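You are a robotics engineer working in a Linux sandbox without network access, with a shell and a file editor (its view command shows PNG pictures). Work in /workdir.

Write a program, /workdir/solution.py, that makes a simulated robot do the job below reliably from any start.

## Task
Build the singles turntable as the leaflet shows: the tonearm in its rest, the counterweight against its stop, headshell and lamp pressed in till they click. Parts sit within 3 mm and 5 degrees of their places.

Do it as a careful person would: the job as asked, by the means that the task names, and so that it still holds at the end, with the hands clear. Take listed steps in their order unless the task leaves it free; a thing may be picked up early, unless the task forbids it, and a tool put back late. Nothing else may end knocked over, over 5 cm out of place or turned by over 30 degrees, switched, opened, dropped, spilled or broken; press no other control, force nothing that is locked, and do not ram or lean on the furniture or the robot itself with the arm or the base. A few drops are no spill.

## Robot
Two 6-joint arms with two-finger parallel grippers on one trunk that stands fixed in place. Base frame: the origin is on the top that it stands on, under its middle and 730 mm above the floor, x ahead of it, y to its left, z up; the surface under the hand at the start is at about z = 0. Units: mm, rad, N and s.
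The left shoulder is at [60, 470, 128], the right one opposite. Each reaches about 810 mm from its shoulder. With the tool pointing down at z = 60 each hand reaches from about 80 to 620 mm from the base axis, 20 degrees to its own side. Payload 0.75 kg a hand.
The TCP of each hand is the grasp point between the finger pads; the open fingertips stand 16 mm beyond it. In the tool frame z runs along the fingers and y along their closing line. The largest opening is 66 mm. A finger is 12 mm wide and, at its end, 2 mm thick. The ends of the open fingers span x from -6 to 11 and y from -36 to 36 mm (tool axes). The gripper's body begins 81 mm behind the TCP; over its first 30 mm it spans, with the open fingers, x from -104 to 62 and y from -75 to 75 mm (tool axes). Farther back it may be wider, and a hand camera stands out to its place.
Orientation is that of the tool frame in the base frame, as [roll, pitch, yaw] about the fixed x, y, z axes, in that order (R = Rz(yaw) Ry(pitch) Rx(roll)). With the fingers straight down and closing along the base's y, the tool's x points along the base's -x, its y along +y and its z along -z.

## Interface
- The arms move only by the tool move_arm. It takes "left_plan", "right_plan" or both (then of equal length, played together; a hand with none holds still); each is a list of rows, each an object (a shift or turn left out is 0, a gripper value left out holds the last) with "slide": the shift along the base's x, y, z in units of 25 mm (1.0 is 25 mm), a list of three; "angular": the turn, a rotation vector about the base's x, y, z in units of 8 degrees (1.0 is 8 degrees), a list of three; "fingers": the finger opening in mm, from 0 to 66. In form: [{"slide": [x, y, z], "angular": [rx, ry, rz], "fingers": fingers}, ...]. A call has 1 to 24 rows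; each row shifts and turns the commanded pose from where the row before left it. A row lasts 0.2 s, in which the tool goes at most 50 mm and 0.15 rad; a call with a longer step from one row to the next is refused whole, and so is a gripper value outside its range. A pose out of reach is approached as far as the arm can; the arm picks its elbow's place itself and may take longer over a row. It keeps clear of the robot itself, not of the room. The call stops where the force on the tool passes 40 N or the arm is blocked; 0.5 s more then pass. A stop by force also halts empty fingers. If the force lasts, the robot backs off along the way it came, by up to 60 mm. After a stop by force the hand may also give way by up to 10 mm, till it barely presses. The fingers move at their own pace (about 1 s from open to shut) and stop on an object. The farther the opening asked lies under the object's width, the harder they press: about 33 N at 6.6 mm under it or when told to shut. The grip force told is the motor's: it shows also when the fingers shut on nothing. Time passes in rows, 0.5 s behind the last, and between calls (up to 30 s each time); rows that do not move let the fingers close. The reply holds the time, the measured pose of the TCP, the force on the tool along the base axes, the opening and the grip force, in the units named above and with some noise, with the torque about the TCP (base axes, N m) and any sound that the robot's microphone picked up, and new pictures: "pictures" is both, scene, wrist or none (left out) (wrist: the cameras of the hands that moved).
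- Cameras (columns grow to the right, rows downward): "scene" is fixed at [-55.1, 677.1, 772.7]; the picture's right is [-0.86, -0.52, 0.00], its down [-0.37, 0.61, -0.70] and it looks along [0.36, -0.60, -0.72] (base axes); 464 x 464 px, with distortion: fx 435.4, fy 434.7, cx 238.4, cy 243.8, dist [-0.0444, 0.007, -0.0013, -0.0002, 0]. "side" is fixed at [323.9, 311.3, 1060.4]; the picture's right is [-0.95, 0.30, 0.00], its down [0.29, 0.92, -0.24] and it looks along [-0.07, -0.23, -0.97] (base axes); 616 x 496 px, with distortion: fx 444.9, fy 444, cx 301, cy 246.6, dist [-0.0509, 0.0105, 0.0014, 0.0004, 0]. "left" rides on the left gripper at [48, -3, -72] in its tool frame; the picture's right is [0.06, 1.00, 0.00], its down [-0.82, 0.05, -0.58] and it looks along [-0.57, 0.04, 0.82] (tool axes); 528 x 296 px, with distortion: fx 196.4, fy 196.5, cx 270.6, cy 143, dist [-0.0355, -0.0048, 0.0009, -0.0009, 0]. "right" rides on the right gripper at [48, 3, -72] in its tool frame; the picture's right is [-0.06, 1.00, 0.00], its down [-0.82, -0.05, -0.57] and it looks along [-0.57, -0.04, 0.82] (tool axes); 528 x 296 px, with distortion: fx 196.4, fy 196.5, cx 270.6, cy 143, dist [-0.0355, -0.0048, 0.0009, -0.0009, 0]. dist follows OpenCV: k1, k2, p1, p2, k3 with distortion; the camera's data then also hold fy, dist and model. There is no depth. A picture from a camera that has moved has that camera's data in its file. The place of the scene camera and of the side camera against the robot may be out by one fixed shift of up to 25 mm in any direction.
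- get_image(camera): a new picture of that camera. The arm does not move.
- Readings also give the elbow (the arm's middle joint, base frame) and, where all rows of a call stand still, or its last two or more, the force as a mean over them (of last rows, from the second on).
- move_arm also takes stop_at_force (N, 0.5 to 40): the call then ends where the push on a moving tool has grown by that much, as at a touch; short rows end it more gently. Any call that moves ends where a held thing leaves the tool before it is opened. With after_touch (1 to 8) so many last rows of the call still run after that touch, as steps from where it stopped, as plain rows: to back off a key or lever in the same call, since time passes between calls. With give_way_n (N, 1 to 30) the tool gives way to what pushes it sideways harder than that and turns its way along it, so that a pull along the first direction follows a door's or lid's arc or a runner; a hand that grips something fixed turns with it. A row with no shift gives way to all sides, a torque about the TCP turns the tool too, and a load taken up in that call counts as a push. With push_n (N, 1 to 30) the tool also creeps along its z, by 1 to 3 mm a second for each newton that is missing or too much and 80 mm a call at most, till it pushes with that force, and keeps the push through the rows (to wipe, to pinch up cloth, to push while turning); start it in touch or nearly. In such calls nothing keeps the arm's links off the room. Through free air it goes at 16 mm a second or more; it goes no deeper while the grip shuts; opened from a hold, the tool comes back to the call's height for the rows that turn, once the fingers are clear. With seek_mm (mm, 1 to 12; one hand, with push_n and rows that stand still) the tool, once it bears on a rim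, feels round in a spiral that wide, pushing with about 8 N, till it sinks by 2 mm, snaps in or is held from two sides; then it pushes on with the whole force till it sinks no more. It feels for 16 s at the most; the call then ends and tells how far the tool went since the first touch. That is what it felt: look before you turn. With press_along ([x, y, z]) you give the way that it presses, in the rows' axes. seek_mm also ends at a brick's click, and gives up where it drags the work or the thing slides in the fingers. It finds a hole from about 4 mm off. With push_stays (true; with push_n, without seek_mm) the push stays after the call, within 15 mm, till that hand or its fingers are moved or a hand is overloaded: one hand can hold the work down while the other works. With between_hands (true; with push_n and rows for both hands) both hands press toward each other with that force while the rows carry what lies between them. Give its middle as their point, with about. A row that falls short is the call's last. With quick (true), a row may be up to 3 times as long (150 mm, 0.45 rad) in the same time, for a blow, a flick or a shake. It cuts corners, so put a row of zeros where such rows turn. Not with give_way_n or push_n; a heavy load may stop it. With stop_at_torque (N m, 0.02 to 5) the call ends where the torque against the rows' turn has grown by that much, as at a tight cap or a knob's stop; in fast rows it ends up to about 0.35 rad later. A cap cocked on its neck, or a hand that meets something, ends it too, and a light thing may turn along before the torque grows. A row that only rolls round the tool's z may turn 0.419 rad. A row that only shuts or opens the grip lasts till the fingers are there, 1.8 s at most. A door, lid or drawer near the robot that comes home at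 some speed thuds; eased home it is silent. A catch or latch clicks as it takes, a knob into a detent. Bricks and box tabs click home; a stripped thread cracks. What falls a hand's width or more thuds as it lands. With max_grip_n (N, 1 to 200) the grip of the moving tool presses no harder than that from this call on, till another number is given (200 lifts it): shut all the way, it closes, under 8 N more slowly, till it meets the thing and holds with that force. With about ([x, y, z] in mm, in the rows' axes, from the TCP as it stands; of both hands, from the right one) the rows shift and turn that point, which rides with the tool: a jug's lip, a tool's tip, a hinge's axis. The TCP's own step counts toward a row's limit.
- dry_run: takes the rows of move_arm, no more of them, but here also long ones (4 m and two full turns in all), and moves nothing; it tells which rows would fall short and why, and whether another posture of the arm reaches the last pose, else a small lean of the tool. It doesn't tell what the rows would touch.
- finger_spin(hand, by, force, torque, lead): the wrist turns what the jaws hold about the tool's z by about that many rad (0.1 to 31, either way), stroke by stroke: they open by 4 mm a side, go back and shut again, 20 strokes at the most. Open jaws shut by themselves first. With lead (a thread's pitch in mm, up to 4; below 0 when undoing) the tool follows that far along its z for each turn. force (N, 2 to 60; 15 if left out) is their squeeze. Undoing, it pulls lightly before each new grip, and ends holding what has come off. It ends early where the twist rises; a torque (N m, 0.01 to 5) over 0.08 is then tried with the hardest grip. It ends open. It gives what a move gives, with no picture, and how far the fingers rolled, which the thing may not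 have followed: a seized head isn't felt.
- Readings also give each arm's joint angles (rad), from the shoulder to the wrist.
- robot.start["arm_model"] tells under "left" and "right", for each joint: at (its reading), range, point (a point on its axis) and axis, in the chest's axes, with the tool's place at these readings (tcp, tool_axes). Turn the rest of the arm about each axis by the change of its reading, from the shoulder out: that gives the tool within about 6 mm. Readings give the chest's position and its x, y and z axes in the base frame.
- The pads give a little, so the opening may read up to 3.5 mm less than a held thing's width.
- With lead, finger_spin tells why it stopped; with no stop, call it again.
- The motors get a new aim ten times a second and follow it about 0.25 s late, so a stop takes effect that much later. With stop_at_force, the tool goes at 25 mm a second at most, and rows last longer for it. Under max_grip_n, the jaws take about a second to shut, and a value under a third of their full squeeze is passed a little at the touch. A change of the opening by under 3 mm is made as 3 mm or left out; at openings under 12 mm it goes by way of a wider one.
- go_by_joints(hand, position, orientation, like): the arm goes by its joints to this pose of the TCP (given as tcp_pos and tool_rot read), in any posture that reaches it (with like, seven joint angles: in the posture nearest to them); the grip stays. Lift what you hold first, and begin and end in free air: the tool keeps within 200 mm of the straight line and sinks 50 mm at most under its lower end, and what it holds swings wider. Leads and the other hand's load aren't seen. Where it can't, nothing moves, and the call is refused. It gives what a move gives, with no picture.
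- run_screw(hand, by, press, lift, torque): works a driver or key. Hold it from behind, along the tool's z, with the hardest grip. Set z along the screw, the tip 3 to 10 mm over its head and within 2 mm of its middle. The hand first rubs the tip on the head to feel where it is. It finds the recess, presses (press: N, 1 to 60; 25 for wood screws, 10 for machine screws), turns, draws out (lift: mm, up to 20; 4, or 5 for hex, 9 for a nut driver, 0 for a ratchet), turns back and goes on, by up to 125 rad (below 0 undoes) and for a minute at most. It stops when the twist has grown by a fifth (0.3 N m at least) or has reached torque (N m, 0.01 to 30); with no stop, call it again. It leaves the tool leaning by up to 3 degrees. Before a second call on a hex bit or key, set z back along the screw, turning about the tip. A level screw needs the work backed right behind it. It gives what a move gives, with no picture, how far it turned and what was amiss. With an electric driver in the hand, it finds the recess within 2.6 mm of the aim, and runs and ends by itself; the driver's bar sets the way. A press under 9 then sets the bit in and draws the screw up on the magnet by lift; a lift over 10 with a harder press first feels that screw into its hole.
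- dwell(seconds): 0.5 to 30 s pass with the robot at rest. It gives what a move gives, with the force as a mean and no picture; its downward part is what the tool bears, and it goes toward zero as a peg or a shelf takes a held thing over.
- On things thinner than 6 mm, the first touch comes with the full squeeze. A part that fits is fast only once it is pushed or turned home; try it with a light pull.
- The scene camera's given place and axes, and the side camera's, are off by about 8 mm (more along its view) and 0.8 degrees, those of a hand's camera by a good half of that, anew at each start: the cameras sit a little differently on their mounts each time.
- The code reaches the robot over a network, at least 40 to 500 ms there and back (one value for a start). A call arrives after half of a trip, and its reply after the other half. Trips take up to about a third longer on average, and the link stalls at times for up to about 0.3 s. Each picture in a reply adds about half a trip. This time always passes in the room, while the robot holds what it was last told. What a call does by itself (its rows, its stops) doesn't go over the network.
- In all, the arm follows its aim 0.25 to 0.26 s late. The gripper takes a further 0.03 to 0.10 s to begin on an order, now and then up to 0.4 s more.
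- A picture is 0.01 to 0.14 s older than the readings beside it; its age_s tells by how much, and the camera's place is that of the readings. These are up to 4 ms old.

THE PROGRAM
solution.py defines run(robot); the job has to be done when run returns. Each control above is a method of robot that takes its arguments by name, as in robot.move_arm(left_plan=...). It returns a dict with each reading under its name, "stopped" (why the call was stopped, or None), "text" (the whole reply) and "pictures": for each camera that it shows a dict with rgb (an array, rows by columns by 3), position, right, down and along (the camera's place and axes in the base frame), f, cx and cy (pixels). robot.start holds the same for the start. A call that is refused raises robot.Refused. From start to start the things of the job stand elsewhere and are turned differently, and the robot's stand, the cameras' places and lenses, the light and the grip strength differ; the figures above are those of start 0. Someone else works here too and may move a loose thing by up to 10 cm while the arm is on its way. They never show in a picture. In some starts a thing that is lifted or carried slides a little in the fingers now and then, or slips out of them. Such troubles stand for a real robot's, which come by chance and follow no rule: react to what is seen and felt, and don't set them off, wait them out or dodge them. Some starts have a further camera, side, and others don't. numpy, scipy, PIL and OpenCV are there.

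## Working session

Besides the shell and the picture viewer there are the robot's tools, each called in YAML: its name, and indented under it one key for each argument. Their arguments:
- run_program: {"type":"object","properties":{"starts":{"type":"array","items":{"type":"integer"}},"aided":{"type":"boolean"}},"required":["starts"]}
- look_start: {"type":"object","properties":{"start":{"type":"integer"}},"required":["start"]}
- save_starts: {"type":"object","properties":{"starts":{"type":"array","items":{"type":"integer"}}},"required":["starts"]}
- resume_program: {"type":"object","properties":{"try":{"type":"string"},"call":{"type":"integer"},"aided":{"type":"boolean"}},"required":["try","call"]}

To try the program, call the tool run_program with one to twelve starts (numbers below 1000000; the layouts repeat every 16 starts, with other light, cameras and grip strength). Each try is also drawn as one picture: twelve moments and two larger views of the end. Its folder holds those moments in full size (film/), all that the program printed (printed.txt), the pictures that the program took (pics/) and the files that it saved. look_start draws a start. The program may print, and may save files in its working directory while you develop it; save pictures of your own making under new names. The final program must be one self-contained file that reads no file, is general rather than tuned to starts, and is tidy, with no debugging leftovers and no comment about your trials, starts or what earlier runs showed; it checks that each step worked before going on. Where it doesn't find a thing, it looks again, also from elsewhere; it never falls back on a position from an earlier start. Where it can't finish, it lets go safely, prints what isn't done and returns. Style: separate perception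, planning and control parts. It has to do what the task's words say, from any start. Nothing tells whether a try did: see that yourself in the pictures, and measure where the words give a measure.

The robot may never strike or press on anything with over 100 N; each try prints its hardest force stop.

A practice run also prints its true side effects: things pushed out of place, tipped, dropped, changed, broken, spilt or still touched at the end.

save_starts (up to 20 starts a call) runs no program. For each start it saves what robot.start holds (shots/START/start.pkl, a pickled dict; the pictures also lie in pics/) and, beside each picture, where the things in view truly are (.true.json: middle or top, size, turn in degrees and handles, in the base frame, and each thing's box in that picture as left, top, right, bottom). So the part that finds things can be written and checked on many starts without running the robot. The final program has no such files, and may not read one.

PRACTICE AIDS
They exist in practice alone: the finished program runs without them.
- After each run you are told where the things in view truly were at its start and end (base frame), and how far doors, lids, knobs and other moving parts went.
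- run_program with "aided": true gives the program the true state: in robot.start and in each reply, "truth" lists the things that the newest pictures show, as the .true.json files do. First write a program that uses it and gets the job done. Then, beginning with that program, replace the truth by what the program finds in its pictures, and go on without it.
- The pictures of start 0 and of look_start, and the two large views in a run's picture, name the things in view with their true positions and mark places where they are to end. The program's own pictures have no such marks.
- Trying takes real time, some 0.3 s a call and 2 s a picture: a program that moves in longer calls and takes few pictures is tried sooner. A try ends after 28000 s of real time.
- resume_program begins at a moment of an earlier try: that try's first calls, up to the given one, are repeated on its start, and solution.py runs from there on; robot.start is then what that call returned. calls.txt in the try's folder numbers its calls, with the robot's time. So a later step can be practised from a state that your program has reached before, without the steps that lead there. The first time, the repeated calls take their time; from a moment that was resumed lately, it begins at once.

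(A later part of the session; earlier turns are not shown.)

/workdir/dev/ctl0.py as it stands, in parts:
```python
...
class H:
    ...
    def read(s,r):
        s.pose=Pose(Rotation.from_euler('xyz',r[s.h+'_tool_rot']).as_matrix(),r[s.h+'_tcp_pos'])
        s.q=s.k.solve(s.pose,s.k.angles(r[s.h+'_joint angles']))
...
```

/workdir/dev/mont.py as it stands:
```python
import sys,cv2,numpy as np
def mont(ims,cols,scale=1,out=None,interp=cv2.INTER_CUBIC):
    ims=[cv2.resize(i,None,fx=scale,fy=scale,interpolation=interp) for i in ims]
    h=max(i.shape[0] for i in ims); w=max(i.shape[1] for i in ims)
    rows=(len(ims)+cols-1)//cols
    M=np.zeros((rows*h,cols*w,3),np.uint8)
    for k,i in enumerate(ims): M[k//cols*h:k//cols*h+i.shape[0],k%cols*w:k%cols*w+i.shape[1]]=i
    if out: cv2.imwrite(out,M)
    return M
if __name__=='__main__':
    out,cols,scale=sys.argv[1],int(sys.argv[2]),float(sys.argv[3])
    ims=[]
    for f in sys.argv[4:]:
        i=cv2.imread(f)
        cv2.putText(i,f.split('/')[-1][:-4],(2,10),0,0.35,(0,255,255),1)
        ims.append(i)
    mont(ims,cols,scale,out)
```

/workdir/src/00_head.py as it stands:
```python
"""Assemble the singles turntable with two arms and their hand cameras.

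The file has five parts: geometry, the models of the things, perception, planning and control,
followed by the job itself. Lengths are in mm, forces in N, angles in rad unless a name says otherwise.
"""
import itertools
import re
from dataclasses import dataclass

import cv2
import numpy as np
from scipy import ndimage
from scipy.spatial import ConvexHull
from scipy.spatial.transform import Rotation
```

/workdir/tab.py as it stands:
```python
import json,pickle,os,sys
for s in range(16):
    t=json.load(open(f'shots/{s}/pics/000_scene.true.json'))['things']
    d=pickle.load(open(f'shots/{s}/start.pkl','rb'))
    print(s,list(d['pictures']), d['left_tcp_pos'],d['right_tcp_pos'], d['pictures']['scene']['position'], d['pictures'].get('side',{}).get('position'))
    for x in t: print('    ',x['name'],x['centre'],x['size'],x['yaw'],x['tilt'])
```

```bash
cd /workdir && cat dev/core.py dev/model0.py dev/pmodel.py dev/ba.py dev/t2.py
```

```text
import pickle,glob,sys,os,json,time
for _f in ('src/00_head.py','src/10_geometry.py','dev/model0.py','src/30_camera.py'): exec(compile(open('/workdir/'+_f).read(),_f,'exec'))
np.set_printoptions(precision=2,suppress=True,linewidth=200)
def toolpose(r,h): return Pose(Rotation.from_euler('xyz',r[h+'_tool_rot']).as_matrix(),r[h+'_tcp_pos'])
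sys.path.insert(0,'/workdir/dev')
(TABLE,TEAL,MAT,BLACK,SILVER,STEEL,BRASS,WOOD,RED,YELLOW,WHITE,BAND,FINGER,UNKNOWN)=range(14)
def _t(rgb):
    r,g,b=np.log(np.array(rgb,float)+14); return [(r+g+b)/3,r-g,(r+g)/2-b]
_T=[((100,110,115),(.3,.05,.06)),((45,145,150),(.35,.2,.1)),((55,92,98),(.25,.1,.08)),((30,33,36),(.3,.07,.07)),((160,172,176),(.35,.06,.07)),((150,160,160),(.45,.12,.14)),((160,125,25),(.4,.15,.35)),((150,120,78),(.4,.08,.12)),((165,30,35),(.35,.3,.2)),((225,185,35),(.3,.1,.3)),((205,212,195),(.25,.05,.07)),((205,210,160),(.25,.06,.1)),((28,30,30),(.3,.06,.06)),((100,100,100),(1,.5,.5))]
TONE_MEAN=np.array([_t(a) for a,b in _T]); TONE_WHITENING=np.array([np.diag(1/np.array(b)) for a,b in _T]); TONE_PEAK=np.zeros(14)
P0=dict(
 ph=36,pz0=7,px=118,py=150,bx=6,by=40,matr=94,bearr=13,bearh=5,
 sx=-100,sy=-38,sr=10,sh=14, vx=80,vy=-110,flr=21,flh=3,vr=14,vh=25,pinr=5,pinh=46,
 rx=-10,ry=-110,rr=3.5,rh=50,rw=8.5,rt=3.5,rb=54,rwi=5.5,rtop=68,
 bh=16,bX=120,bY=110, h1x=70,h1y=75,h1r=13,h1h=34,h2x=-12,h2y=62,h2r=13,h2h=14,
 tx=47,ty=-75,tr=14,th=10,fx=-45,fr=3,fh=30,kx=-75,ky=-5,kX=17,kY=10,kh=8,
 hubr=25,hub0=28,hub1=40,spr=3.5,shr=5,hubL=78,
 Hr=13,Hh=39,tz=30,tubr=4.5,fr0=-122,fr1=-108,frr=7,st1=21,str_=7,stubr=4.5,stub1=53,
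 cwr=16,cwh=11,
 hs0=-47,hs1=-10,hsw=9.5,hsz0=2,hsz1=5,hb0=-44,hb1=-12,hbw=7,hbz=-14,cl0=-12,cl1=-5,clr=6.5,plr=3.2,pl1=8,
 lr=7.5,l0=12,l1=35,l2=42,lL=47,lpr=3,
 ar=18.5,ah=15,ah1=8,ar1=15,ah2=12,ar2=10,
 Pr=87.5,Pi=76,Ph=24,Pbr=19,Pbh=24,Psw=6,Psz0=12,Psz1=22,
 fa=7.1,fb=-2.72,ft=1.67,fi=0.01,fA=22.22,fB=-30.39,fT=35.26,fI=7.74)
def ring(r0,r1,z0,z1,mat,n=0): return []
def models(p):
    globals().update({k+'_':v for k,v in p.items()})
    class N: pass
    q=N(); q.__dict__.update(p); O=np.zeros(3)
    M={}
    b=(q.bx,q.by,q.ph); v=(q.vx,q.vy,q.ph); r=(q.rx,q.ry,q.ph)
    M['plinth']=[box((-q.px,q.px),(-q.py,q.py),(q.pz0,q.ph),TEAL,0.5),box((-q.px+1,q.px-1),(-q.py+1,q.py-1),(0,q.pz0),BLACK,0),
      rod(Z,b,0,0.1,q.matr,MAT),rod(Z,b,0,q.bearh,q.bearr,BRASS),rod(Z,(q.sx,q.sy,q.ph),0,q.sh,q.sr,BLACK),
      rod(Z,v,0,q.flh,q.flr,SILVER),rod(Z,v,q.flh,q.vh,q.vr,BLACK),rod(Z,v,q.vh,q.pinh,q.pinr,STEEL),
      rod(Z,r,0,q.rh,q.rr,BLACK),box((q.rx-q.rt,q.rx+q.rt),(q.ry-q.rw,q.ry+q.rw),(q.ph+q.rh,q.ph+q.rb),BLACK),
      box((q.rx-q.rt,q.rx+q.rt),(q.ry-q.rw,q.ry-q.rwi),(q.ph+q.rb,q.ph+q.rtop),BLACK),box((q.rx-q.rt,q.rx+q.rt),(q.ry+q.rwi,q.ry+q.rw),(q.ph+q.rb,q.ph+q.rtop),BLACK)]
    M['board']=[box((-q.bX,q.bX),(-q.bY,q.bY),(0,q.bh),WOOD),rod(Z,(q.h1x,q.h1y,q.bh),0,q.h1h,q.h1r,WOOD),rod(Z,(q.h2x,q.h2y,q.bh),0,q.h2h,q.h2r,WOOD),
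      rod(Z,(q.tx,q.ty,q.bh),0,q.th,q.tr,WOOD),rod(Z,(q.fx,q.ty,q.bh),0,q.fh,q.fr,WOOD),box((q.kx-q.kX,q.kx+q.kX),(q.ky-q.kY,q.ky+q.kY),(q.bh,q.bh+q.kh),WOOD)]
    M['hub']=[rod(Z,O,0,q.hub0,q.shr,STEEL),rod(Z,O,q.hub0,q.hub1,q.hubr,WHITE),rod(Z,O,q.hub1,q.hubL,q.spr,STEEL)]
    t=(0,0,q.tz)
    M['tonearm']=[rod(Z,O,0,q.Hh,q.Hr,SILVER),rod(X,t,q.fr1,0,q.tubr,SILVER),rod(X,t,q.fr0,q.fr1,q.frr,BLACK),rod(X,t,0,q.st1,q.str_,BLACK),rod(X,t,q.st1,q.stub1,q.stubr,STEEL)]
    M['weight']=[rod(Z,O,-q.cwh,q.cwh,q.cwr,BRASS)]
    M['headshell']=[box((q.hs0,q.hs1),(-q.hsw,q.hsw),(q.hsz0,q.hsz1),RED),box((q.hb0,q.hb1),(-q.hbw,q.hbw),(q.hbz,q.hsz0),RED),rod(X,O,q.cl0,q.cl1,q.clr,BLACK),rod(X,O,q.cl1,q.pl1,q.plr,STEEL)]
    M['lamp']=[rod(Z,O,0,q.l0,q.lpr,STEEL),rod(Z,O,q.l0,q.l1,q.lr,SILVER),rod(Z,O,q.l1,q.l2,q.lr,BAND),rod(Z,O,q.l2,q.lL,q.lr,SILVER)]
    M['adapter']=[rod(Z,O,0,q.ah1,q.ar,YELLOW),rod(Z,O,q.ah1,q.ah2,q.ar,YELLOW,1,q.ar1),rod(Z,O,q.ah2,q.ah,q.ar2,YELLOW)]
    for sg,n in((-1,'fingerA'),(1,'fingerB')):
        M[n]=[Hull([(x,sg*y,16) for x in(q.fa,q.fb) for y in(q.fi,q.ft)]+[(x,sg*y,-60) for x in(q.fA,q.fB) for y in(q.fI,q.fT)],FINGER),
              rod(Y*sg,(12,0,-50),4,36,14,UNKNOWN,0),Hull([(x,sg*y,z) for x in(-22,22) for y in(8,38) for z in(-57,-81)],UNKNOWN,0)]
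    return M
def truth_poses(things,p):
    T={t['name']:t for t in things}; out={}
    def flat(n,off=(0,0,0)):
        t=T[n]; R=turn(Z,t['yaw']+90); return Pose(R,np.array(t['centre'])+R@off)
    out['plinth']=flat('turntable plinth'); out['plinth'].t[2]=0
    out['board']=flat('parts board'); out['board'].t[2]=0
    out['tonearm']=flat('tonearm',(-(p['fr0']+p['stub1'])/2,0,-19.5))
    out['weight']=flat('counterweight')@Pose(turn(Y,90))
    out['headshell']=flat('headshell',(19.5,0,4))
    out['hub']=flat('spindle hub',(0,0,-39))
    out['adapter']=flat('centre adapter',(0,0,-7.5))
    return out
def draw(pic,things,cam,scale=3,search=4,crop=None,found=False):
    e=Edges(pic,things,cam,range(len(things)),search,2)
    im=cv2.resize(pic.rgb[:,:,::-1].astype(np.uint8),None,fx=scale,fy=scale,interpolation=cv2.INTER_CUBIC)
    for i,u in enumerate(e.pixel):
        cv2.circle(im,tuple(np.round((u+.5)*scale-.5).astype(int)),1,(255,0,255) if e.sides[i,0]!=e.sides[i,1] else (255,120,0),-1)
    if crop: im=im[int(crop[1]*scale):int(crop[3]*scale),int(crop[0]*scale):int(crop[2]*scale)]
    return im
exec(open('dev/core.py').read()); exec(open('dev/pmodel.py').read())
from mont import mont
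import scipy.sparse as sp, scipy.sparse.linalg as spl
class BA:
    """views: dict(pic,hand,run,gap,tool(read),q); unknown: shape, mounts, bodies per run, true tool pose per view"""
    def __init__(s): s.p=dict(P0); s.views=[]; s.bodies={}; s.mount={}; s.mount0={}; s.bodies0={}; s.free=[]; s.bsig={}
    def add(s,run,start,filt=None,skip=()):
        L=pickle.load(open(f'runs/{run}/log.pkl','rb'))
        th=json.load(open(f'shots/{start%16}/pics/000_scene.true.json'))['things']
        for n,b in truth_poses(th,s.p).items():
            if n not in skip: s.bodies[run,n]=b; s.bodies0[run,n]=b
        for tag,r in L:
            for h in('left','right'):
                if h in r['pictures'] and (filt is None or filt(tag)):
                    pic=Picture(r['pictures'][h]); T=toolpose(r,h)
                    if (run,h) not in s.mount: s.mount[run,h]=s.mount0[run,h]=T.inv@pic.told
                    T=pic.told@s.mount0[run,h].inv
                    s.views.append(dict(pic=pic,hand=h,run=run,gap=r[h+'_finger_gap'],read=T,prior=T,tool=T,tag=tag,q=np.array(r[h+'_joint angles'])[[0,1,3,4,5,6]],rep={k:v for k,v in r.items() if k.startswith(h)}))
    def things(s,v,M):
        names=[n for (r,n) in s.bodies if r==v['run']]
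        th=[(M[n],s.bodies[v['run'],n]) for n in names]
        th+=[(M['fingerA'],v['tool']@Pose(t=(0,-v['gap']/2,0))),(M['fingerB'],v['tool']@Pose(t=(0,v['gap']/2,0)))]
        return names+['fingerA','fingerB'],th
    def cam(s,v): return v['tool']@s.mount[v['run'],v['hand']]
    def step(s,search,blurs,vs=(8,0.06),shape_sig=3,only=None,verbose=True):
        M=models(s.p); dM={k:models({**s.p,k:s.p[k]+0.01}) for k in s.free}
        idx={};n=len(s.free)
        for k in list(s.bodies)+[('m',)+k for k in s.mount]+list(range(len(s.views))): idx[k]=n; n+=6
        data=[]
        chg={k:{(nm,j) for nm in M for j in range(len(M[nm])) if not np.allclose(M[nm][j].at(np.array([[0,1,.3],[1,0,.3]]+([[2,3,.3],[4,5,.4],[6,7,.3]] if isinstance(M[nm][j],Hull) else []))),dM[k][nm][j].at(np.array([[0,1,.3],[1,0,.3]]+([[2,3,.3],[4,5,.4],[6,7,.3]] if isinstance(M[nm][j],Hull) else []))),atol=1e-6,rtol=0)} for k in s.free}
        for vi,v in enumerate(s.views):
            names,th=s.things(v,M); C=s.cam(v); measure_cast(v['pic'],th,C)
            e=Edges(v['pic'],th,C,[i for i,nm in enumerate(names) if only is None or nm in only],search)
            if not len(e.owner): continue
            e._select(~(e.sides==FINGER).all(1))
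            G=e.slopes(C); J=sp.lil_matrix((len(G),n)) if 0 else np.zeros((len(G),n))
            def tw(o): return np.c_[G,np.cross(e.world-o,G)]
            fin=e.owner>=len(names)-2
            J[~fin,idx[vi]:idx[vi]+6]=-tw(v['tool'].t)[~fin]
            m=idx['m',v['run'],v['hand']]; a=-tw(C.t); J[:,m:m+6]=np.c_[a[:,:3]@v['tool'].R,a[:,3:]@v['tool'].R]
            for i,nm in enumerate(names):
                k=e.owner==i
                if i<len(names)-2: J[k,idx[v['run'],nm]:idx[v['run'],nm]+6]=tw(th[i][1].t)[k]
                for j in np.unique(e.solid[k]):
                    kk=k&(e.solid==j)
                    for c,f in enumerate(s.free):
                        if (nm,j) in chg[f]: J[kk,c]=(((dM[f][nm][j].at(e.keys[kk])-e.local[kk])/0.01)@th[i][1].R.T*G[kk]).sum(1)
            data.append((e,sp.csr_matrix(J),v))
        W=np.zeros(n); r0=np.zeros(n)
        for c,f in enumerate(s.free): W[c]=1/shape_sig**2; r0[c]=P0[f]-s.p[f]
        for k,b in s.bodies.items():
            sg=s.bsig.get(k[1],{'plinth':[.3,.3,.01,1e-4,1e-4,.003],'board':[.4,.4,.01,1e-4,1e-4,.005]}.get(k[1],[2,2,1,.02,.02,.02]))
            W[idx[k]:idx[k]+6]=1/np.array(sg)**2; r0[idx[k]:idx[k]+6]=b.step_to(s.bodies0[k])
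        for k,b in s.mount.items():
            i=idx[('m',)+k]; W[i:i+6]=1/np.array([4,4,4,.008,.008,.008])**2; r0[i:i+6]=b.step_to(s.mount0[k])
        for vi,v in enumerate(s.views):
            i=idx[vi]; W[i:i+6]=1/np.repeat(vs,3)**2; r0[i:i+6]=v['tool'].step_to(v['prior'])
        x=np.zeros(n)
        for bl in blurs:
            H=np.diag(W); g=W*r0
            for e,J,v in data:
                d,w=e.assign(J@x,bl); v['fit']=(np.average(w,weights=e.trust) if len(w) else 0,len(w),np.sqrt(np.average((d-J@x)**2,weights=w*e.trust+1e-9)))
                w=w*e.trust/max(bl,0.7)**2*0.3
                JW=J.multiply(w[:,None]).tocsr(); H+=(J.T@JW).toarray(); g+=JW.T@d
            x=np.linalg.solve(H,g)
        s.sd=dict(zip(s.free,np.sqrt(np.diag(np.linalg.inv(H)))))
        for c,f in enumerate(s.free): s.p[f]+=x[c]
        for k in s.bodies: s.bodies[k]=s.bodies[k].nudged(x[idx[k]:idx[k]+6])
        for k in s.mount: i=idx[('m',)+k]; s.mount[k]=s.mount[k].nudged(x[i:i+6])
        for vi,v in enumerate(s.views): v['tool']=v['tool'].nudged(x[idx[vi]:idx[vi]+6])
        if verbose: print('fit',np.mean([v.get('fit',(0,0,0)) for v in s.views],0),'step',np.abs(x).max())
    def show(s,ids,out='pics/m.png',cols=3,scale=1.2,crop=None):
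        M=models(s.p); ims=[]
        for i in ids:
            v=s.views[i]; im=draw(v['pic'],s.things(v,M)[1],s.cam(v),scale,crop=crop).copy(); cv2.putText(im,f"{i} {v['tag']}",(2,12),0,0.45,(0,255,255)); ims.append(im)
        mont(ims,cols,1,out)
exec(open('dev/ba.py').read())
m=pickle.load(open('dev/m1.pkl','rb'))
b=BA(); b.add('005_start1',1)
for k in b.mount: b.mount[k]=b.mount0[k]=m['006_start1',k[1]]
b.bodies['005_start1','lamp']=b.bodies0['005_start1','lamp']=Pose(swing(Z,(1,0.35,0)),(206,-124,23.5))@Pose(t=(0,0,-23.5)); b.bsig['lamp']=[2,2,1,.3,.3,.3]
b.bsig['adapter']=[2,2,.1,.002,.002,.02]; b.bsig['hub']=[2,2,.1,.002,.002,.02]
b.p['ph']=P0['ph']=40
b.step(25,[14,10,8,6,5]); b.step(20,[8,6,5,4])
b.free='ph pz0 bx by matr sx sy vx vy rx ry h1x h1y h2x h2y fx'.split()
b.step(15,[8,6,5,4,3],shape_sig=5); b.step(12,[6,5,4,3],shape_sig=5)
b.free=[k for k in P0 if k[0] not in 'P' and k not in 'fa fb ft fi fA fB fT fI bX bY bh'.split()]
for i in range(3): b.step(8,[4,3,2,1.5],shape_sig=4)
for i in range(3): b.step(5,[2,1.5,1,.8],shape_sig=4)
print(' '.join(f'{k}={b.p[k]:.1f}({b.sd[k]:.1f})' for k in b.free))
b.show([0,1,3,6,9,12,15,18,19,22,26,30,32,36,40,43,44,23],cols=3,scale=1.2)
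pickle.dump(b,open('dev/b.pkl','wb'))
```

```bash
cd /workdir && cat dev/ctl0.py dev/mont.py dev/ortho.py dev/t3.py dev/t4.py && sed -n '/^def run/,$p' solution.py && python tab.py | head -150
```

```text
import pickle
class H:
    def __init__(s,robot,h,log):
        st=robot.start; s.r=robot; s.h=h; s.log=log
        s.k=Linkage(st['arm_model'][h],Pose(np.array(st['chest axes']).T,st['chest position'])); s.slack=np.zeros(6); s.read(st)
    def read(s,r):
        s.pose=Pose(Rotation.from_euler('xyz',r[s.h+'_tool_rot']).as_matrix(),r[s.h+'_tcp_pos'])
        s.q=s.k.solve(s.pose,s.k.angles(r[s.h+'_joint angles']))
    def w(s,q):
        p=s.k.chain(q)[0]; r=np.hypot(*(p[3]-p[0])[:2])
        return np.array([.0025,.006+.025*r/1000,.004,.004,.0025,.003])
    def go(s,pose,tag='',fingers=None,pictures='none'):
        q1=s.k.solve(pose); n=1
        while True:
            qs=[s.q+(q1-s.q)*t for t in np.linspace(0,1,n+1)]; P=[s.k.pose(q) for q in qs]
            st=np.array([a.step_to(b) for a,b in zip(P,P[1:])])
            if np.linalg.norm(st[:,:3],axis=1).max()<33 and np.linalg.norm(st[:,3:],axis=1).max()<.11: break
            n+=1
        q0=s.q; s0=s.slack; w=s.w(q1); sl=np.where(np.abs(q1-q0)>.0012,np.sign(q1-q0)*w,s0)
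        P=[s.k.pose(q0+s0)]+[s.k.pose(q+sl) for q in qs[1:]]
        rows=[{'slide':list(d[:3]/25),'angular':list(np.degrees(d[3:])/8)} for d in(a.step_to(b) for a,b in zip(P,P[1:]))]
        if fingers is not None: rows[0]['fingers']=fingers; rows+=[{}]*max(0,4-len(rows))
        while rows:
            a,rows=rows[:24],rows[24:]
            r=s.r.move_arm(**{s.h+'_plan':a},pictures=pictures if not rows else 'none')
        s.read(r); s.slack=np.clip(q1+sl-s.q,-w,w)
        r['ctl']=(s.h,q0,s0,q1,sl,s.q,s.pose.step_to(pose)); s.log.append((tag,r))
        if r['stopped']: print(tag,r['stopped'])
def aim(h,t): return turn(Z,h)@turn(Y,180-t)
import sys,cv2,numpy as np
def mont(ims,cols,scale=1,out=None,interp=cv2.INTER_CUBIC):
    ims=[cv2.resize(i,None,fx=scale,fy=scale,interpolation=interp) for i in ims]
    h=max(i.shape[0] for i in ims); w=max(i.shape[1] for i in ims)
    rows=(len(ims)+cols-1)//cols
    M=np.zeros((rows*h,cols*w,3),np.uint8)
    for k,i in enumerate(ims): M[k//cols*h:k//cols*h+i.shape[0],k%cols*w:k%cols*w+i.shape[1]]=i
    if out: cv2.imwrite(out,M)
    return M
if __name__=='__main__':
    out,cols,scale=sys.argv[1],int(sys.argv[2]),float(sys.argv[3])
    ims=[]
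    for f in sys.argv[4:]:
        i=cv2.imread(f)
        cv2.putText(i,f.split('/')[-1][:-4],(2,10),0,0.35,(0,255,255),1)
        ims.append(i)
    mont(ims,cols,scale,out)
import cv2,numpy as np
def proj(p,P):
    R=np.array([p['right'],p['down'],p['along']]); c=(P-p['position'])@R.T
    x=c[...,0]/c[...,2]; y=c[...,1]/c[...,2]; k1,k2,p1,p2,k3=p['dist']; r=x*x+y*y; g=1+k1*r+k2*r*r
    return np.stack([p['f']*(x*g+2*p1*x*y+p2*(r+2*x*x))+p['cx'],p['fy']*(y*g+p1*(r+2*y*y)+2*p2*x*y)+p['cy']],-1)
def ortho(p,c,z,half=170,s=2.8):
    g=np.arange(half,-half,-1/s); X,Y=np.meshgrid(g+c[0],g+c[1],indexing='ij')
    uv=proj(p,np.stack([X,Y,X*0+z],-1)).astype(np.float32)
    im=cv2.remap(p['rgb'][:,:,::-1].copy(),uv[...,0],uv[...,1],cv2.INTER_CUBIC)
    for v in range(-half//50*50+50,half,50):
        k=int((half-v)*s); cv2.line(im,(k,0),(k,9999),(0,255,255),1); cv2.line(im,(0,k),(9999,k),(0,255,255),1)
        cv2.putText(im,str(v),(k,12),0,0.45,(0,0,255)); cv2.putText(im,str(v),(0,k),0,0.45,(0,0,255))
    return im
exec(open('dev/ba.py').read()); Rot=Rotation; exec(open('dev/kin0.py').read())
b=pickle.load(open('dev/b.pkl','rb')); st=pickle.load(open('shots/1/start.pkl','rb')); K=Kin(st,'right')
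V=[v for v in b.views if v['hand']=='right']
E=np.array([v['read'].step_to(v['tool']) for v in V])
Js=np.array([K.fk(v['q'])[2] for v in V])
for v,e,J in list(zip(V,E,Js))[::2]: print(v['tag'][:20].ljust(20),v['q'],e*[1,1,1,57.3,57.3,57.3],np.degrees(np.linalg.solve(J,e)))
w=np.array([1,1,1,200,200,200])
def fit(cols,name,lam=1e-3):
    A=np.concatenate([c(v,J)*w[:,None] for v,J in zip(V,Js) for c in [lambda v,J:np.hstack([f(v,J) for f in cols])]]); y=(E*w).ravel()
    x=np.linalg.solve(A.T@A+lam*np.eye(A.shape[1]),A.T@y); r=(y-A@x).reshape(-1,6)/w*[1,1,1,57.3,57.3,57.3]
    print(name,'rms',r.std(0),'\n   ',x)
off=lambda v,J:J/57.3
def tool(v,J):
    R=v['read'].R; return np.block([[R,0*R],[0*R,R/57.3]])
def base(v,J):
    return np.block([[np.eye(3),-skew(v['read'].t)/57.3],[np.zeros((3,3)),np.eye(3)/57.3]])
fit([off],'offsets'); fit([off,tool],'offsets+tool');fit([off,tool,base],'offsets+tool+base',1)
gain=lambda v,J:J*(v['q']-[1,0,2,0,1,0])/57.3
fit([off,tool,gain],'offsets+tool+gain',1)
sg=lambda v,J:J*(J.T@np.r_[v['rep']['right_ft_force'],1000*np.array(v['rep']['right_ft_torque'])]/1000)/57.3
fit([off,tool,gain,sg],'offsets+tool+gain+fr',1)
fit([tool,base],'tool+base',1)
exec(open('dev/core.py').read()); Rot=Rotation; exec(open('dev/kin0.py').read())
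D=pickle.load(open('runs/007_start1/log.pkl','rb')); K=Kin(pickle.load(open('shots/1/start.pkl','rb')),'right')
np.set_printoptions(precision=1)
for k in(0,1):
    A=[];B=[]
    for tag,(p,R),r in D:
        if tag==f'tri{k}':
            q=np.array(r['right_joint angles'])[K.idx]; T=toolpose(r,'right')
            A.append([K.ik(p,R,q)[0],q,K.ik(T.t,T.R,q)[0]]); B.append(np.r_[Pose(R,p).step_to(T)*[1,1,1,1e3,1e3,1e3],r['right_ft_force'],r['time_s']])
    A=np.array(A)*1000; B=np.array(B); print(A[0,1],'joint vs tcp',(A[:,1]-A[:,2]).std(0),(A[:,1]-A[:,2]).mean(0))
    for j in range(6): print(j,' '.join('%3.0f'%v for v in np.diff(A[:,1,j])))
    for j in range(9): print('xyzabcXYZ'[j],' '.join('%3.0f'%v for v in B[:,j]))
def run(robot):
    log=[]; L=H(robot,'left',log); R=H(robot,'right',log)
    P={t['name']:t for t in robot.start['truth']}
    L.go(Pose(aim(-30,0),(290,420,270)))
    for y,t,g in((-560,0,66),(-400,0,25),(-240,0,66),(-130,15,66)):
        R.go(Pose(aim(90,t),(290,y,260)),'survey',g,'wrist')
    home=Pose(aim(20,0),(280,-400,230)); R.go(home)
    for y,t,g in((520,0,66),(360,0,25),(200,0,66),(100,15,66)):
        L.go(Pose(aim(-90,t),(290,y,260)),'survey',g,'wrist')
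    def view(A,name,yaw,tilt,d=150,floor=95):
        c=np.array(P[name]['centre']); b=bearing(c-A.k.base.t)
        for dy,dt in((0,0),(0,15),(-20,0),(20,0),(0,30),(-yaw,15),(-yaw,30),(-yaw,45)):
            Rm=aim(b+yaw+dy,tilt+dt); dd=d
            while True:
                p=c-Rm@np.array([-np.sin(.26),0,np.cos(.26)])*dd-Rm@[48,0,-72]
                if (p+BODY@Rm.T)[:,2].min()>floor: break
                dd+=5
            pose=Pose(Rm,p); pts=pose(BODY)
            if A.k.room(A.k.solve(pose))>.08 and np.hypot(pts[:,0],pts[:,1]).min()>100 and np.hypot(*p[:2])>130 and A.k.room(A.k.solve(pose.moved([0,0,40])))>0:
                A.go(pose.moved([0,0,40])); A.go(pose,'close '+name,None,'wrist')
                for i in range(3): A.go(pose,'servo')
                A.go(pose.moved([0,0,40])); return
        print('skip',name,yaw,tilt)
    view(L,'spoked platter',0,0,200); view(L,'spoked platter',40,30,160,70)
    L.go(Pose(aim(-20,0),(280,400,230)))
    for name in('spindle hub','centre adapter','stylus lamp'):
        R.go(home); view(R,name,0,0,floor=115); view(R,name,45,25,floor=115)
    pickle.dump(log,open('log.pkl','wb'))
0 ['scene', 'right', 'left', 'side'] [348.8, 65.3, 230.0] [406.1, -277.9, 232.4] [-55.1 677.1 772.7] [ 323.9  311.3 1060.4]
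     spoked platter [340.0, 432.0, 12.0] [175.0, 175.0, 24.0] 85.0 0
     spindle hub [498.0, -244.0, 39.0] [50.0, 50.0, 78.0] -92.0 0
     tonearm [376.0, -308.0, 45.0] [26.0, 39.0, 175.0] -78.0 90
     centre adapter [159.0, -10.0, 8.0] [37.0, 37.0, 15.0] 97.0 0
     counterweight [413.0, -229.0, 32.0] [32.0, 32.0, 22.0] -78.0 90
     headshell [274.0, -259.0, 35.0] [19.0, 22.0, 55.0] -78.0 90
     stylus lamp [320.0, -232.0, 24.0] [15.0, 15.0, 47.0] 74.0 90
     turntable plinth [325.0, 100.0, 54.0] [300.0, 236.0, 107.0] -90.0 0
     parts board [343.0, -238.0, 31.0] [220.0, 240.0, 61.0] -78.0 0
     turntable leaflet [599.0, 159.0, 133.0] [420.0, 193.0, 265.0] -96.0 0
1 ['scene', 'right', 'left', 'side'] [339.9, 100.8, 231.3] [317.3, -156.1, 231.9] [-173.2  581.   786.7] [  13.7 -163.  1020.9]
     spoked platter [294.0, 387.0, 12.0] [175.0, 175.0, 24.0] -83.0 0
     spindle hub [89.0, -98.0, 39.0] [50.0, 50.0, 78.0] 179.0 0
     tonearm [243.0, -280.0, 45.0] [26.0, 39.0, 175.0] -90.0 90
     centre adapter [237.0, -346.0, 8.0] [37.0, 37.0, 15.0] -163.0 0
     counterweight [295.0, -211.0, 32.0] [32.0, 32.0, 22.0] -90.0 90
     headshell [154.0, -210.0, 35.0] [19.0, 22.0, 55.0] -90.0 90
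     stylus lamp [206.0, -124.0, 24.0] [15.0, 15.0, 47.0] -90.0 90
     turntable plinth [225.0, 100.0, 54.0] [300.0, 236.0, 107.0] -90.0 0
     parts board [225.0, -205.0, 31.0] [220.0, 240.0, 61.0] -90.0 0
     turntable leaflet [537.0, 23.0, 133.0] [420.0, 193.0, 265.0] -83.0 0
2 ['scene', 'right', 'left', 'side'] [396.8, 470.4, 292.2] [322.7, -339.0, 298.0] [-172.   478.9  915.8] [  36.6  -27.6 1127.9]
     spoked platter [155.0, 270.0, 12.0] [175.0, 175.0, 24.0] -92.0 0
     spindle hub [442.0, -92.0, 39.0] [50.0, 50.0, 78.0] 60.0 0
     tonearm [324.0, -465.0, 45.0] [26.0, 39.0, 175.0] -84.0 90
     centre adapter [319.0, -230.0, 8.0] [37.0, 37.0, 15.0] -167.0 180
     counterweight [369.0, -391.0, 32.0] [32.0, 32.0, 22.0] -84.0 90
     headshell [228.0, -405.0, 35.0] [19.0, 22.0, 55.0] -84.0 90
     stylus lamp [268.0, -314.0, 23.0] [15.0, 15.0, 47.0] -73.0 90
     parts board [299.0, -393.0, 31.0] [220.0, 240.0, 61.0] -84.0 0
     turntable plinth [275.0, -50.0, 54.0] [300.0, 236.0, 107.0] -90.0 0
3 ['scene', 'right', 'left', 'side'] [344.7, 83.8, 230.4] [364.4, -205.5, 231.6] [-341.5  826.3 1507.7] [  84.5   20.1 1049.8]
     spoked platter [247.0, 395.0, 12.0] [175.0, 175.0, 24.0] -104.0 0
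     spindle hub [495.0, 38.0, 39.0] [50.0, 50.0, 78.0] -77.0 0
     tonearm [333.0, -307.0, 45.0] [26.0, 39.0, 175.0] -86.0 90
     centre adapter [482.0, -122.0, 8.0] [37.0, 37.0, 15.0] -91.0 0
     counterweight [381.0, -234.0, 32.0] [32.0, 32.0, 22.0] -86.0 90
     headshell [240.0, -243.0, 35.0] [19.0, 22.0, 55.0] -86.0 90
     stylus lamp [270.0, -79.0, 8.0] [15.0, 15.0, 47.0] -171.0 90
     turntable plinth [325.0, 100.0, 54.0] [300.0, 236.0, 107.0] -90.0 0
     parts board [311.0, -233.0, 31.0] [220.0, 240.0, 61.0] -86.0 0
     turntable leaflet [664.0, 54.0, 133.0] [420.0, 193.0, 265.0] -92.0 0
4 ['scene', 'right', 'left', 'side'] [285.5, 52.7, 280.7] [321.5, -268.0, 301.4] [-268.6 -505.2  641.3] [  31.   135.5 1032.3]
     spoked platter [334.0, 333.0, 12.0] [175.0, 175.0, 24.0] -16.0 0
     spindle hub [358.0, -218.0, 55.0] [50.0, 50.0, 78.0] 4.0 0
     tonearm [341.0, -366.0, 45.0] [26.0, 39.0, 175.0] -98.0 90
     centre adapter [216.0, -185.0, 17.0] [37.0, 37.0, 15.0] -43.0 38
     counterweight [402.0, -305.0, 32.0] [32.0, 32.0, 22.0] -98.0 90
     headshell [262.0, -285.0, 35.0] [19.0, 22.0, 55.0] -98.0 90
     stylus lamp [291.0, -246.0, 24.0] [15.0, 15.0, 47.0] -144.0 90
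     turntable plinth [275.0, 50.0, 54.0] [300.0, 236.0, 107.0] -90.0 0
     parts board [334.0, -290.0, 31.0] [220.0, 240.0, 61.0] -98.0 0
     turntable leaflet [615.0, 52.0, 133.0] [420.0, 193.0, 265.0] -91.0 0
5 ['scene', 'right', 'left', 'side'] [342.2, 93.2, 230.6] [302.1, -185.1, 256.3] [ 663.8 -606.   665.7] [ -78.3  365.8 1396.3]
     spoked platter [289.0, 458.0, 12.0] [175.0, 175.0, 24.0] -6.0 0
     spindle hub [164.0, -204.0, 39.0] [50.0, 50.0, 78.0] -75.0 0
     tonearm [428.0, -312.0, 45.0] [26.0, 39.0, 175.0] -79.0 90
     centre adapter [282.0, -331.0, 18.0] [37.0, 37.0, 15.0] -10.0 43
     counterweight [466.0, -234.0, 32.0] [32.0, 32.0, 22.0] -79.0 90
     headshell [327.0, -259.0, 35.0] [19.0, 22.0, 55.0] -79.0 90
     stylus lamp [352.0, -196.0, 24.0] [15.0, 15.0, 47.0] 23.0 90
     turntable plinth [325.0, 100.0, 54.0] [300.0, 236.0, 107.0] -90.0 0
     parts board [397.0, -241.0, 31.0] [220.0, 240.0, 61.0] -79.0 0
     turntable leaflet [605.0, 133.0, 133.0] [420.0, 193.0, 265.0] -95.0 0
6 ['scene', 'right', 'left', 'side'] [290.0, 8.1, 230.4] [350.8, -279.4, 261.9] [-66.8 979.4 877.5] [  22.6 -169.3  996.9]
     spoked platter [212.0, 316.0, 12.0] [175.0, 175.0, 24.0] 175.0 0
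     spindle hub [330.0, -145.0, 39.0] [50.0, 50.0, 78.0] 84.0 0
     tonearm [190.0, -322.0, 45.0] [26.0, 39.0, 175.0] -97.0 90
     centre adapter [440.0, -221.0, 8.0] [37.0, 37.0, 15.0] 130.0 0
     counterweight [250.0, -259.0, 32.0] [32.0, 32.0, 22.0] -97.0 90
     headshell [110.0, -242.0, 35.0] [19.0, 22.0, 55.0] -97.0 90
     stylus lamp [140.0, -150.0, 24.0] [15.0, 15.0, 47.0] -22.0 90
     turntable plinth [275.0, 50.0, 54.0] [300.0, 236.0, 107.0] -90.0 0
     parts board [182.0, -245.0, 31.0] [220.0, 240.0, 61.0] -97.0 0
     turntable leaflet [573.0, 126.0, 133.0] [420.0, 193.0, 265.0] -95.0 0
7 ['scene', 'right', 'left', 'side'] [350.5, 53.8, 229.5] [295.5, -196.1, 276.8] [-253.5 -545.8  690.9] [  76.8  123.9 1084.8]
     spoked platter [240.0, 385.0, 12.0] [175.0, 175.0, 24.0] 81.0 0
     spindle hub [112.0, -300.0, 39.0] [50.0, 50.0, 78.0] 65.0 0
     tonearm [302.0, -349.0, 45.0] [26.0, 39.0, 175.0] -77.0 90
     centre adapter [391.0, -233.0, 17.0] [37.0, 37.0, 15.0] 174.0 41
     counterweight [338.0, -269.0, 32.0] [32.0, 32.0, 22.0] -77.0 90
     headshell [200.0, -301.0, 35.0] [19.0, 22.0, 55.0] -77.0 90
     stylus lamp [209.0, -175.0, 21.0] [15.0, 15.0, 47.0] 106.0 130
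     turntable plinth [275.0, 50.0, 54.0] [300.0, 236.0, 107.0] -90.0 0
     turntable leaflet [544.0, 35.0, 133.0] [420.0, 193.0, 265.0] -86.0 0
     parts board [268.0, -280.0, 31.0] [220.0, 240.0, 61.0] -77.0 0
8 ['scene', 'right', 'left', 'side'] [344.8, 83.2, 230.5] [311.8, -167.0, 231.8] [ 138.2 -464.4  880.9] [ 613.8 -265.8 1353.5]
     spoked platter [348.0, 411.0, 12.0] [175.0, 175.0, 24.0] -10.0 0
     spindle hub [168.0, -198.0, 39.0] [50.0, 50.0, 78.0] -64.0 0
     tonearm [410.0, -333.0, 45.0] [26.0, 39.0, 175.0] -92.0 90
     centre adapter [170.0, -12.0, 8.0] [37.0, 37.0, 15.0] 4.0 0
     counterweight [465.0, -266.0, 32.0] [32.0, 32.0, 22.0] -92.0 90
     headshell [323.0, -260.0, 35.0] [19.0, 22.0, 55.0] -92.0 90
     stylus lamp [361.0, -207.0, 24.0] [15.0, 15.0, 47.0] -69.0 90
     turntable plinth [325.0, 50.0, 54.0] [300.0, 236.0, 107.0] -90.0 0
     parts board [395.0, -258.0, 31.0] [220.0, 240.0, 61.0] -92.0 0
     turntable leaflet [655.0, -49.0, 133.0] [420.0, 193.0, 265.0] -86.0 0
9 ['scene', 'right', 'left', 'side'] [290.4, 6.2, 229.9] [289.7, -302.2, 301.3] [-112.1  543.4  813. ] [ -25.1  -46.8 1058.7]
     spoked platter [238.0, 302.0, 12.0] [175.0, 175.0, 24.0] 58.0 0
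     spindle hub [402.0, -424.0, 39.0] [50.0, 50.0, 78.0] -104.0 0
     tonearm [278.0, -386.0, 45.0] [26.0, 39.0, 175.0] -106.0 90
     centre adapter [418.0, -308.0, 17.0] [37.0, 37.0, 15.0] -22.0 35
     counterweight [347.0, -334.0, 32.0] [32.0, 32.0, 22.0] -106.0 90
     headshell [211.0, -295.0, 35.0] [19.0, 22.0, 55.0] -106.0 90
     stylus lamp [311.0, -168.0, 7.0] [15.0, 15.0, 47.0] -47.0 90
     turntable plinth [275.0, 0.0, 54.0] [300.0, 236.0, 107.0] -90.0 0
     parts board [281.0, -309.0, 31.0] [220.0, 240.0, 61.0] -106.0 0
     turntable leaflet [585.0, 59.0, 133.0] [420.0, 193.0, 265.0] -92.0 0
10 ['scene', 'right', 'left', 'side'] [349.0, 60.1, 230.0] [278.4, -218.9, 315.7] [-206.1 -434.9  745.2] [-126.5  256.4 1339. ]
     spoked platter [330.0, 376.0, 12.0] [175.0, 175.0, 24.0] 8.0 0
     spindle hub [364.0, -175.0, 36.0] [50.0, 50.0, 78.0] -68.0 28
     tonearm [267.0, -314.0, 45.0] [26.0, 39.0, 175.0] -90.0 90
     centre adapter [69.0, -117.0, 8.0] [37.0, 37.0, 15.0] -46.0 0
     counterweight [319.0, -245.0, 32.0] [32.0, 32.0, 22.0] -90.0 90
     headshell [177.0, -244.0, 35.0] [19.0, 22.0, 55.0] -90.0 90
     stylus lamp [214.0, -169.0, 23.0] [15.0, 15.0, 47.0] -11.0 90
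     turntable plinth [225.0, 100.0, 54.0] [300.0, 236.0, 107.0] -90.0 0
     turntable leaflet [557.0, 130.0, 133.0] [420.0, 193.0, 265.0] -87.0 0
     parts board [249.0, -239.0, 31.0] [220.0, 240.0, 61.0] -90.0 0
11 ['scene', 'right', 'left', 'side'] [290.2, 7.1, 229.7] [318.8, -355.1, 260.4] [-146.5  585.5  820.7] [  33.6 -202.1 1051.8]
     spoked platter [290.0, 367.0, 12.0] [175.0, 175.0, 24.0] 145.0 0
     spindle hub [59.0, -223.0, 39.0] [50.0, 50.0, 78.0] 5.0 0
     tonearm [286.0, -391.0, 45.0] [26.0, 39.0, 175.0] -81.0 90
     centre adapter [394.0, -120.0, 8.0] [37.0, 37.0, 15.0] 165.0 0
     counterweight [328.0, -315.0, 32.0] [32.0, 32.0, 22.0] -81.0 90
     headshell [188.0, -335.0, 35.0] [19.0, 22.0, 55.0] -81.0 90
     stylus lamp [274.0, -193.0, 7.0] [15.0, 15.0, 47.0] 98.0 90
     turntable plinth [225.0, 0.0, 54.0] [300.0, 236.0, 107.0] -90.0 0
     parts board [258.0, -319.0, 31.0] [220.0, 240.0, 61.0] -81.0 0
     turntable leaflet [555.0, -81.0, 133.0] [420.0, 193.0, 265.0] -92.0 0
12 ['scene', 'right', 'left', 'side'] [338.3, 105.9, 230.3] [322.9, -145.2, 231.8] [-454.  1041.6 1254.2] [ 647.9  -80.6 1364.5]
     spoked platter [355.0, 379.0, 12.0] [175.0, 175.0, 24.0] -16.0 0
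     spindle hub [403.0, -351.0, 39.0] [50.0, 50.0, 78.0] 94.0 0
     tonearm [386.0, -263.0, 45.0] [26.0, 39.0, 175.0] -85.0 90
     centre adapter [207.0, -106.0, 8.0] [37.0, 37.0, 15.0] -178.0 0
     counterweight [432.0, -190.0, 32.0] [32.0, 32.0, 22.0] -85.0 90
     headshell [291.0, -202.0, 35.0] [19.0, 22.0, 55.0] -85.0 90
     stylus lamp [330.0, -124.0, 23.0] [15.0, 15.0, 47.0] -34.0 90
     turntable plinth [325.0, 100.0, 54.0] [300.0, 236.0, 107.0] -90.0 0
     parts board [362.0, -190.0, 31.0] [220.0, 240.0, 61.0] -85.0 0
     turntable leaflet [609.0, 170.0, 133.0] [420.0, 193.0, 265.0] -93.0 0
13 ['scene', 'right', 'left', 'side'] [396.2, 469.8, 275.9] [393.1, -452.6, 280.8] [-81.9 537.7 872. ] [ -44.2  -37.5 1108.6]
     spoked platter [223.0, 260.0, 12.0] [175.0, 175.0, 24.0] -115.0 0
     spindle hub [336.0, -559.0, 39.0] [50.0, 50.0, 78.0] 90.0 0
     tonearm [343.0, -480.0, 45.0] [26.0, 39.0, 175.0] -90.0 90
     centre adapter [173.0, -313.0, 8.0] [37.0, 37.0, 15.0] 59.0 0
     counterweight [395.0, -411.0, 32.0] [32.0, 32.0, 22.0] -90.0 90
     headshell [254.0, -410.0, 35.0] [19.0, 22.0, 55.0] -90.0 90
     stylus lamp [308.0, -396.0, 24.0] [15.0, 15.0, 47.0] -31.0 90
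```

View /workdir/start0/pics/000_scene.png

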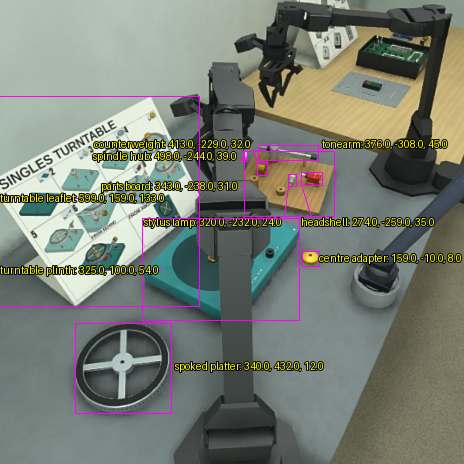

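```bash
cd /workdir && cat > dev/v1.py <<'E'
exec(open('dev/core.py').read())
from mont import mont
run=sys.argv[1]; pref=sys.argv[2]
L=pickle.load(open(f'runs/{run}/log.pkl','rb'))
ims=[]
for tag,r in L:
    for h,p in r['pictures'].items():
        if tag.startswith(pref):
            im=p['rgb'][:,:,::-1].copy(); cv2.putText(im,f"{h} {tag}",(2,12),0,0.45,(0,255,255)); ims.append(im)
mont(ims,3,1,'pics/m.png')
E
python dev/v1.py 008_start15 ''
```

```text
(no output)
```

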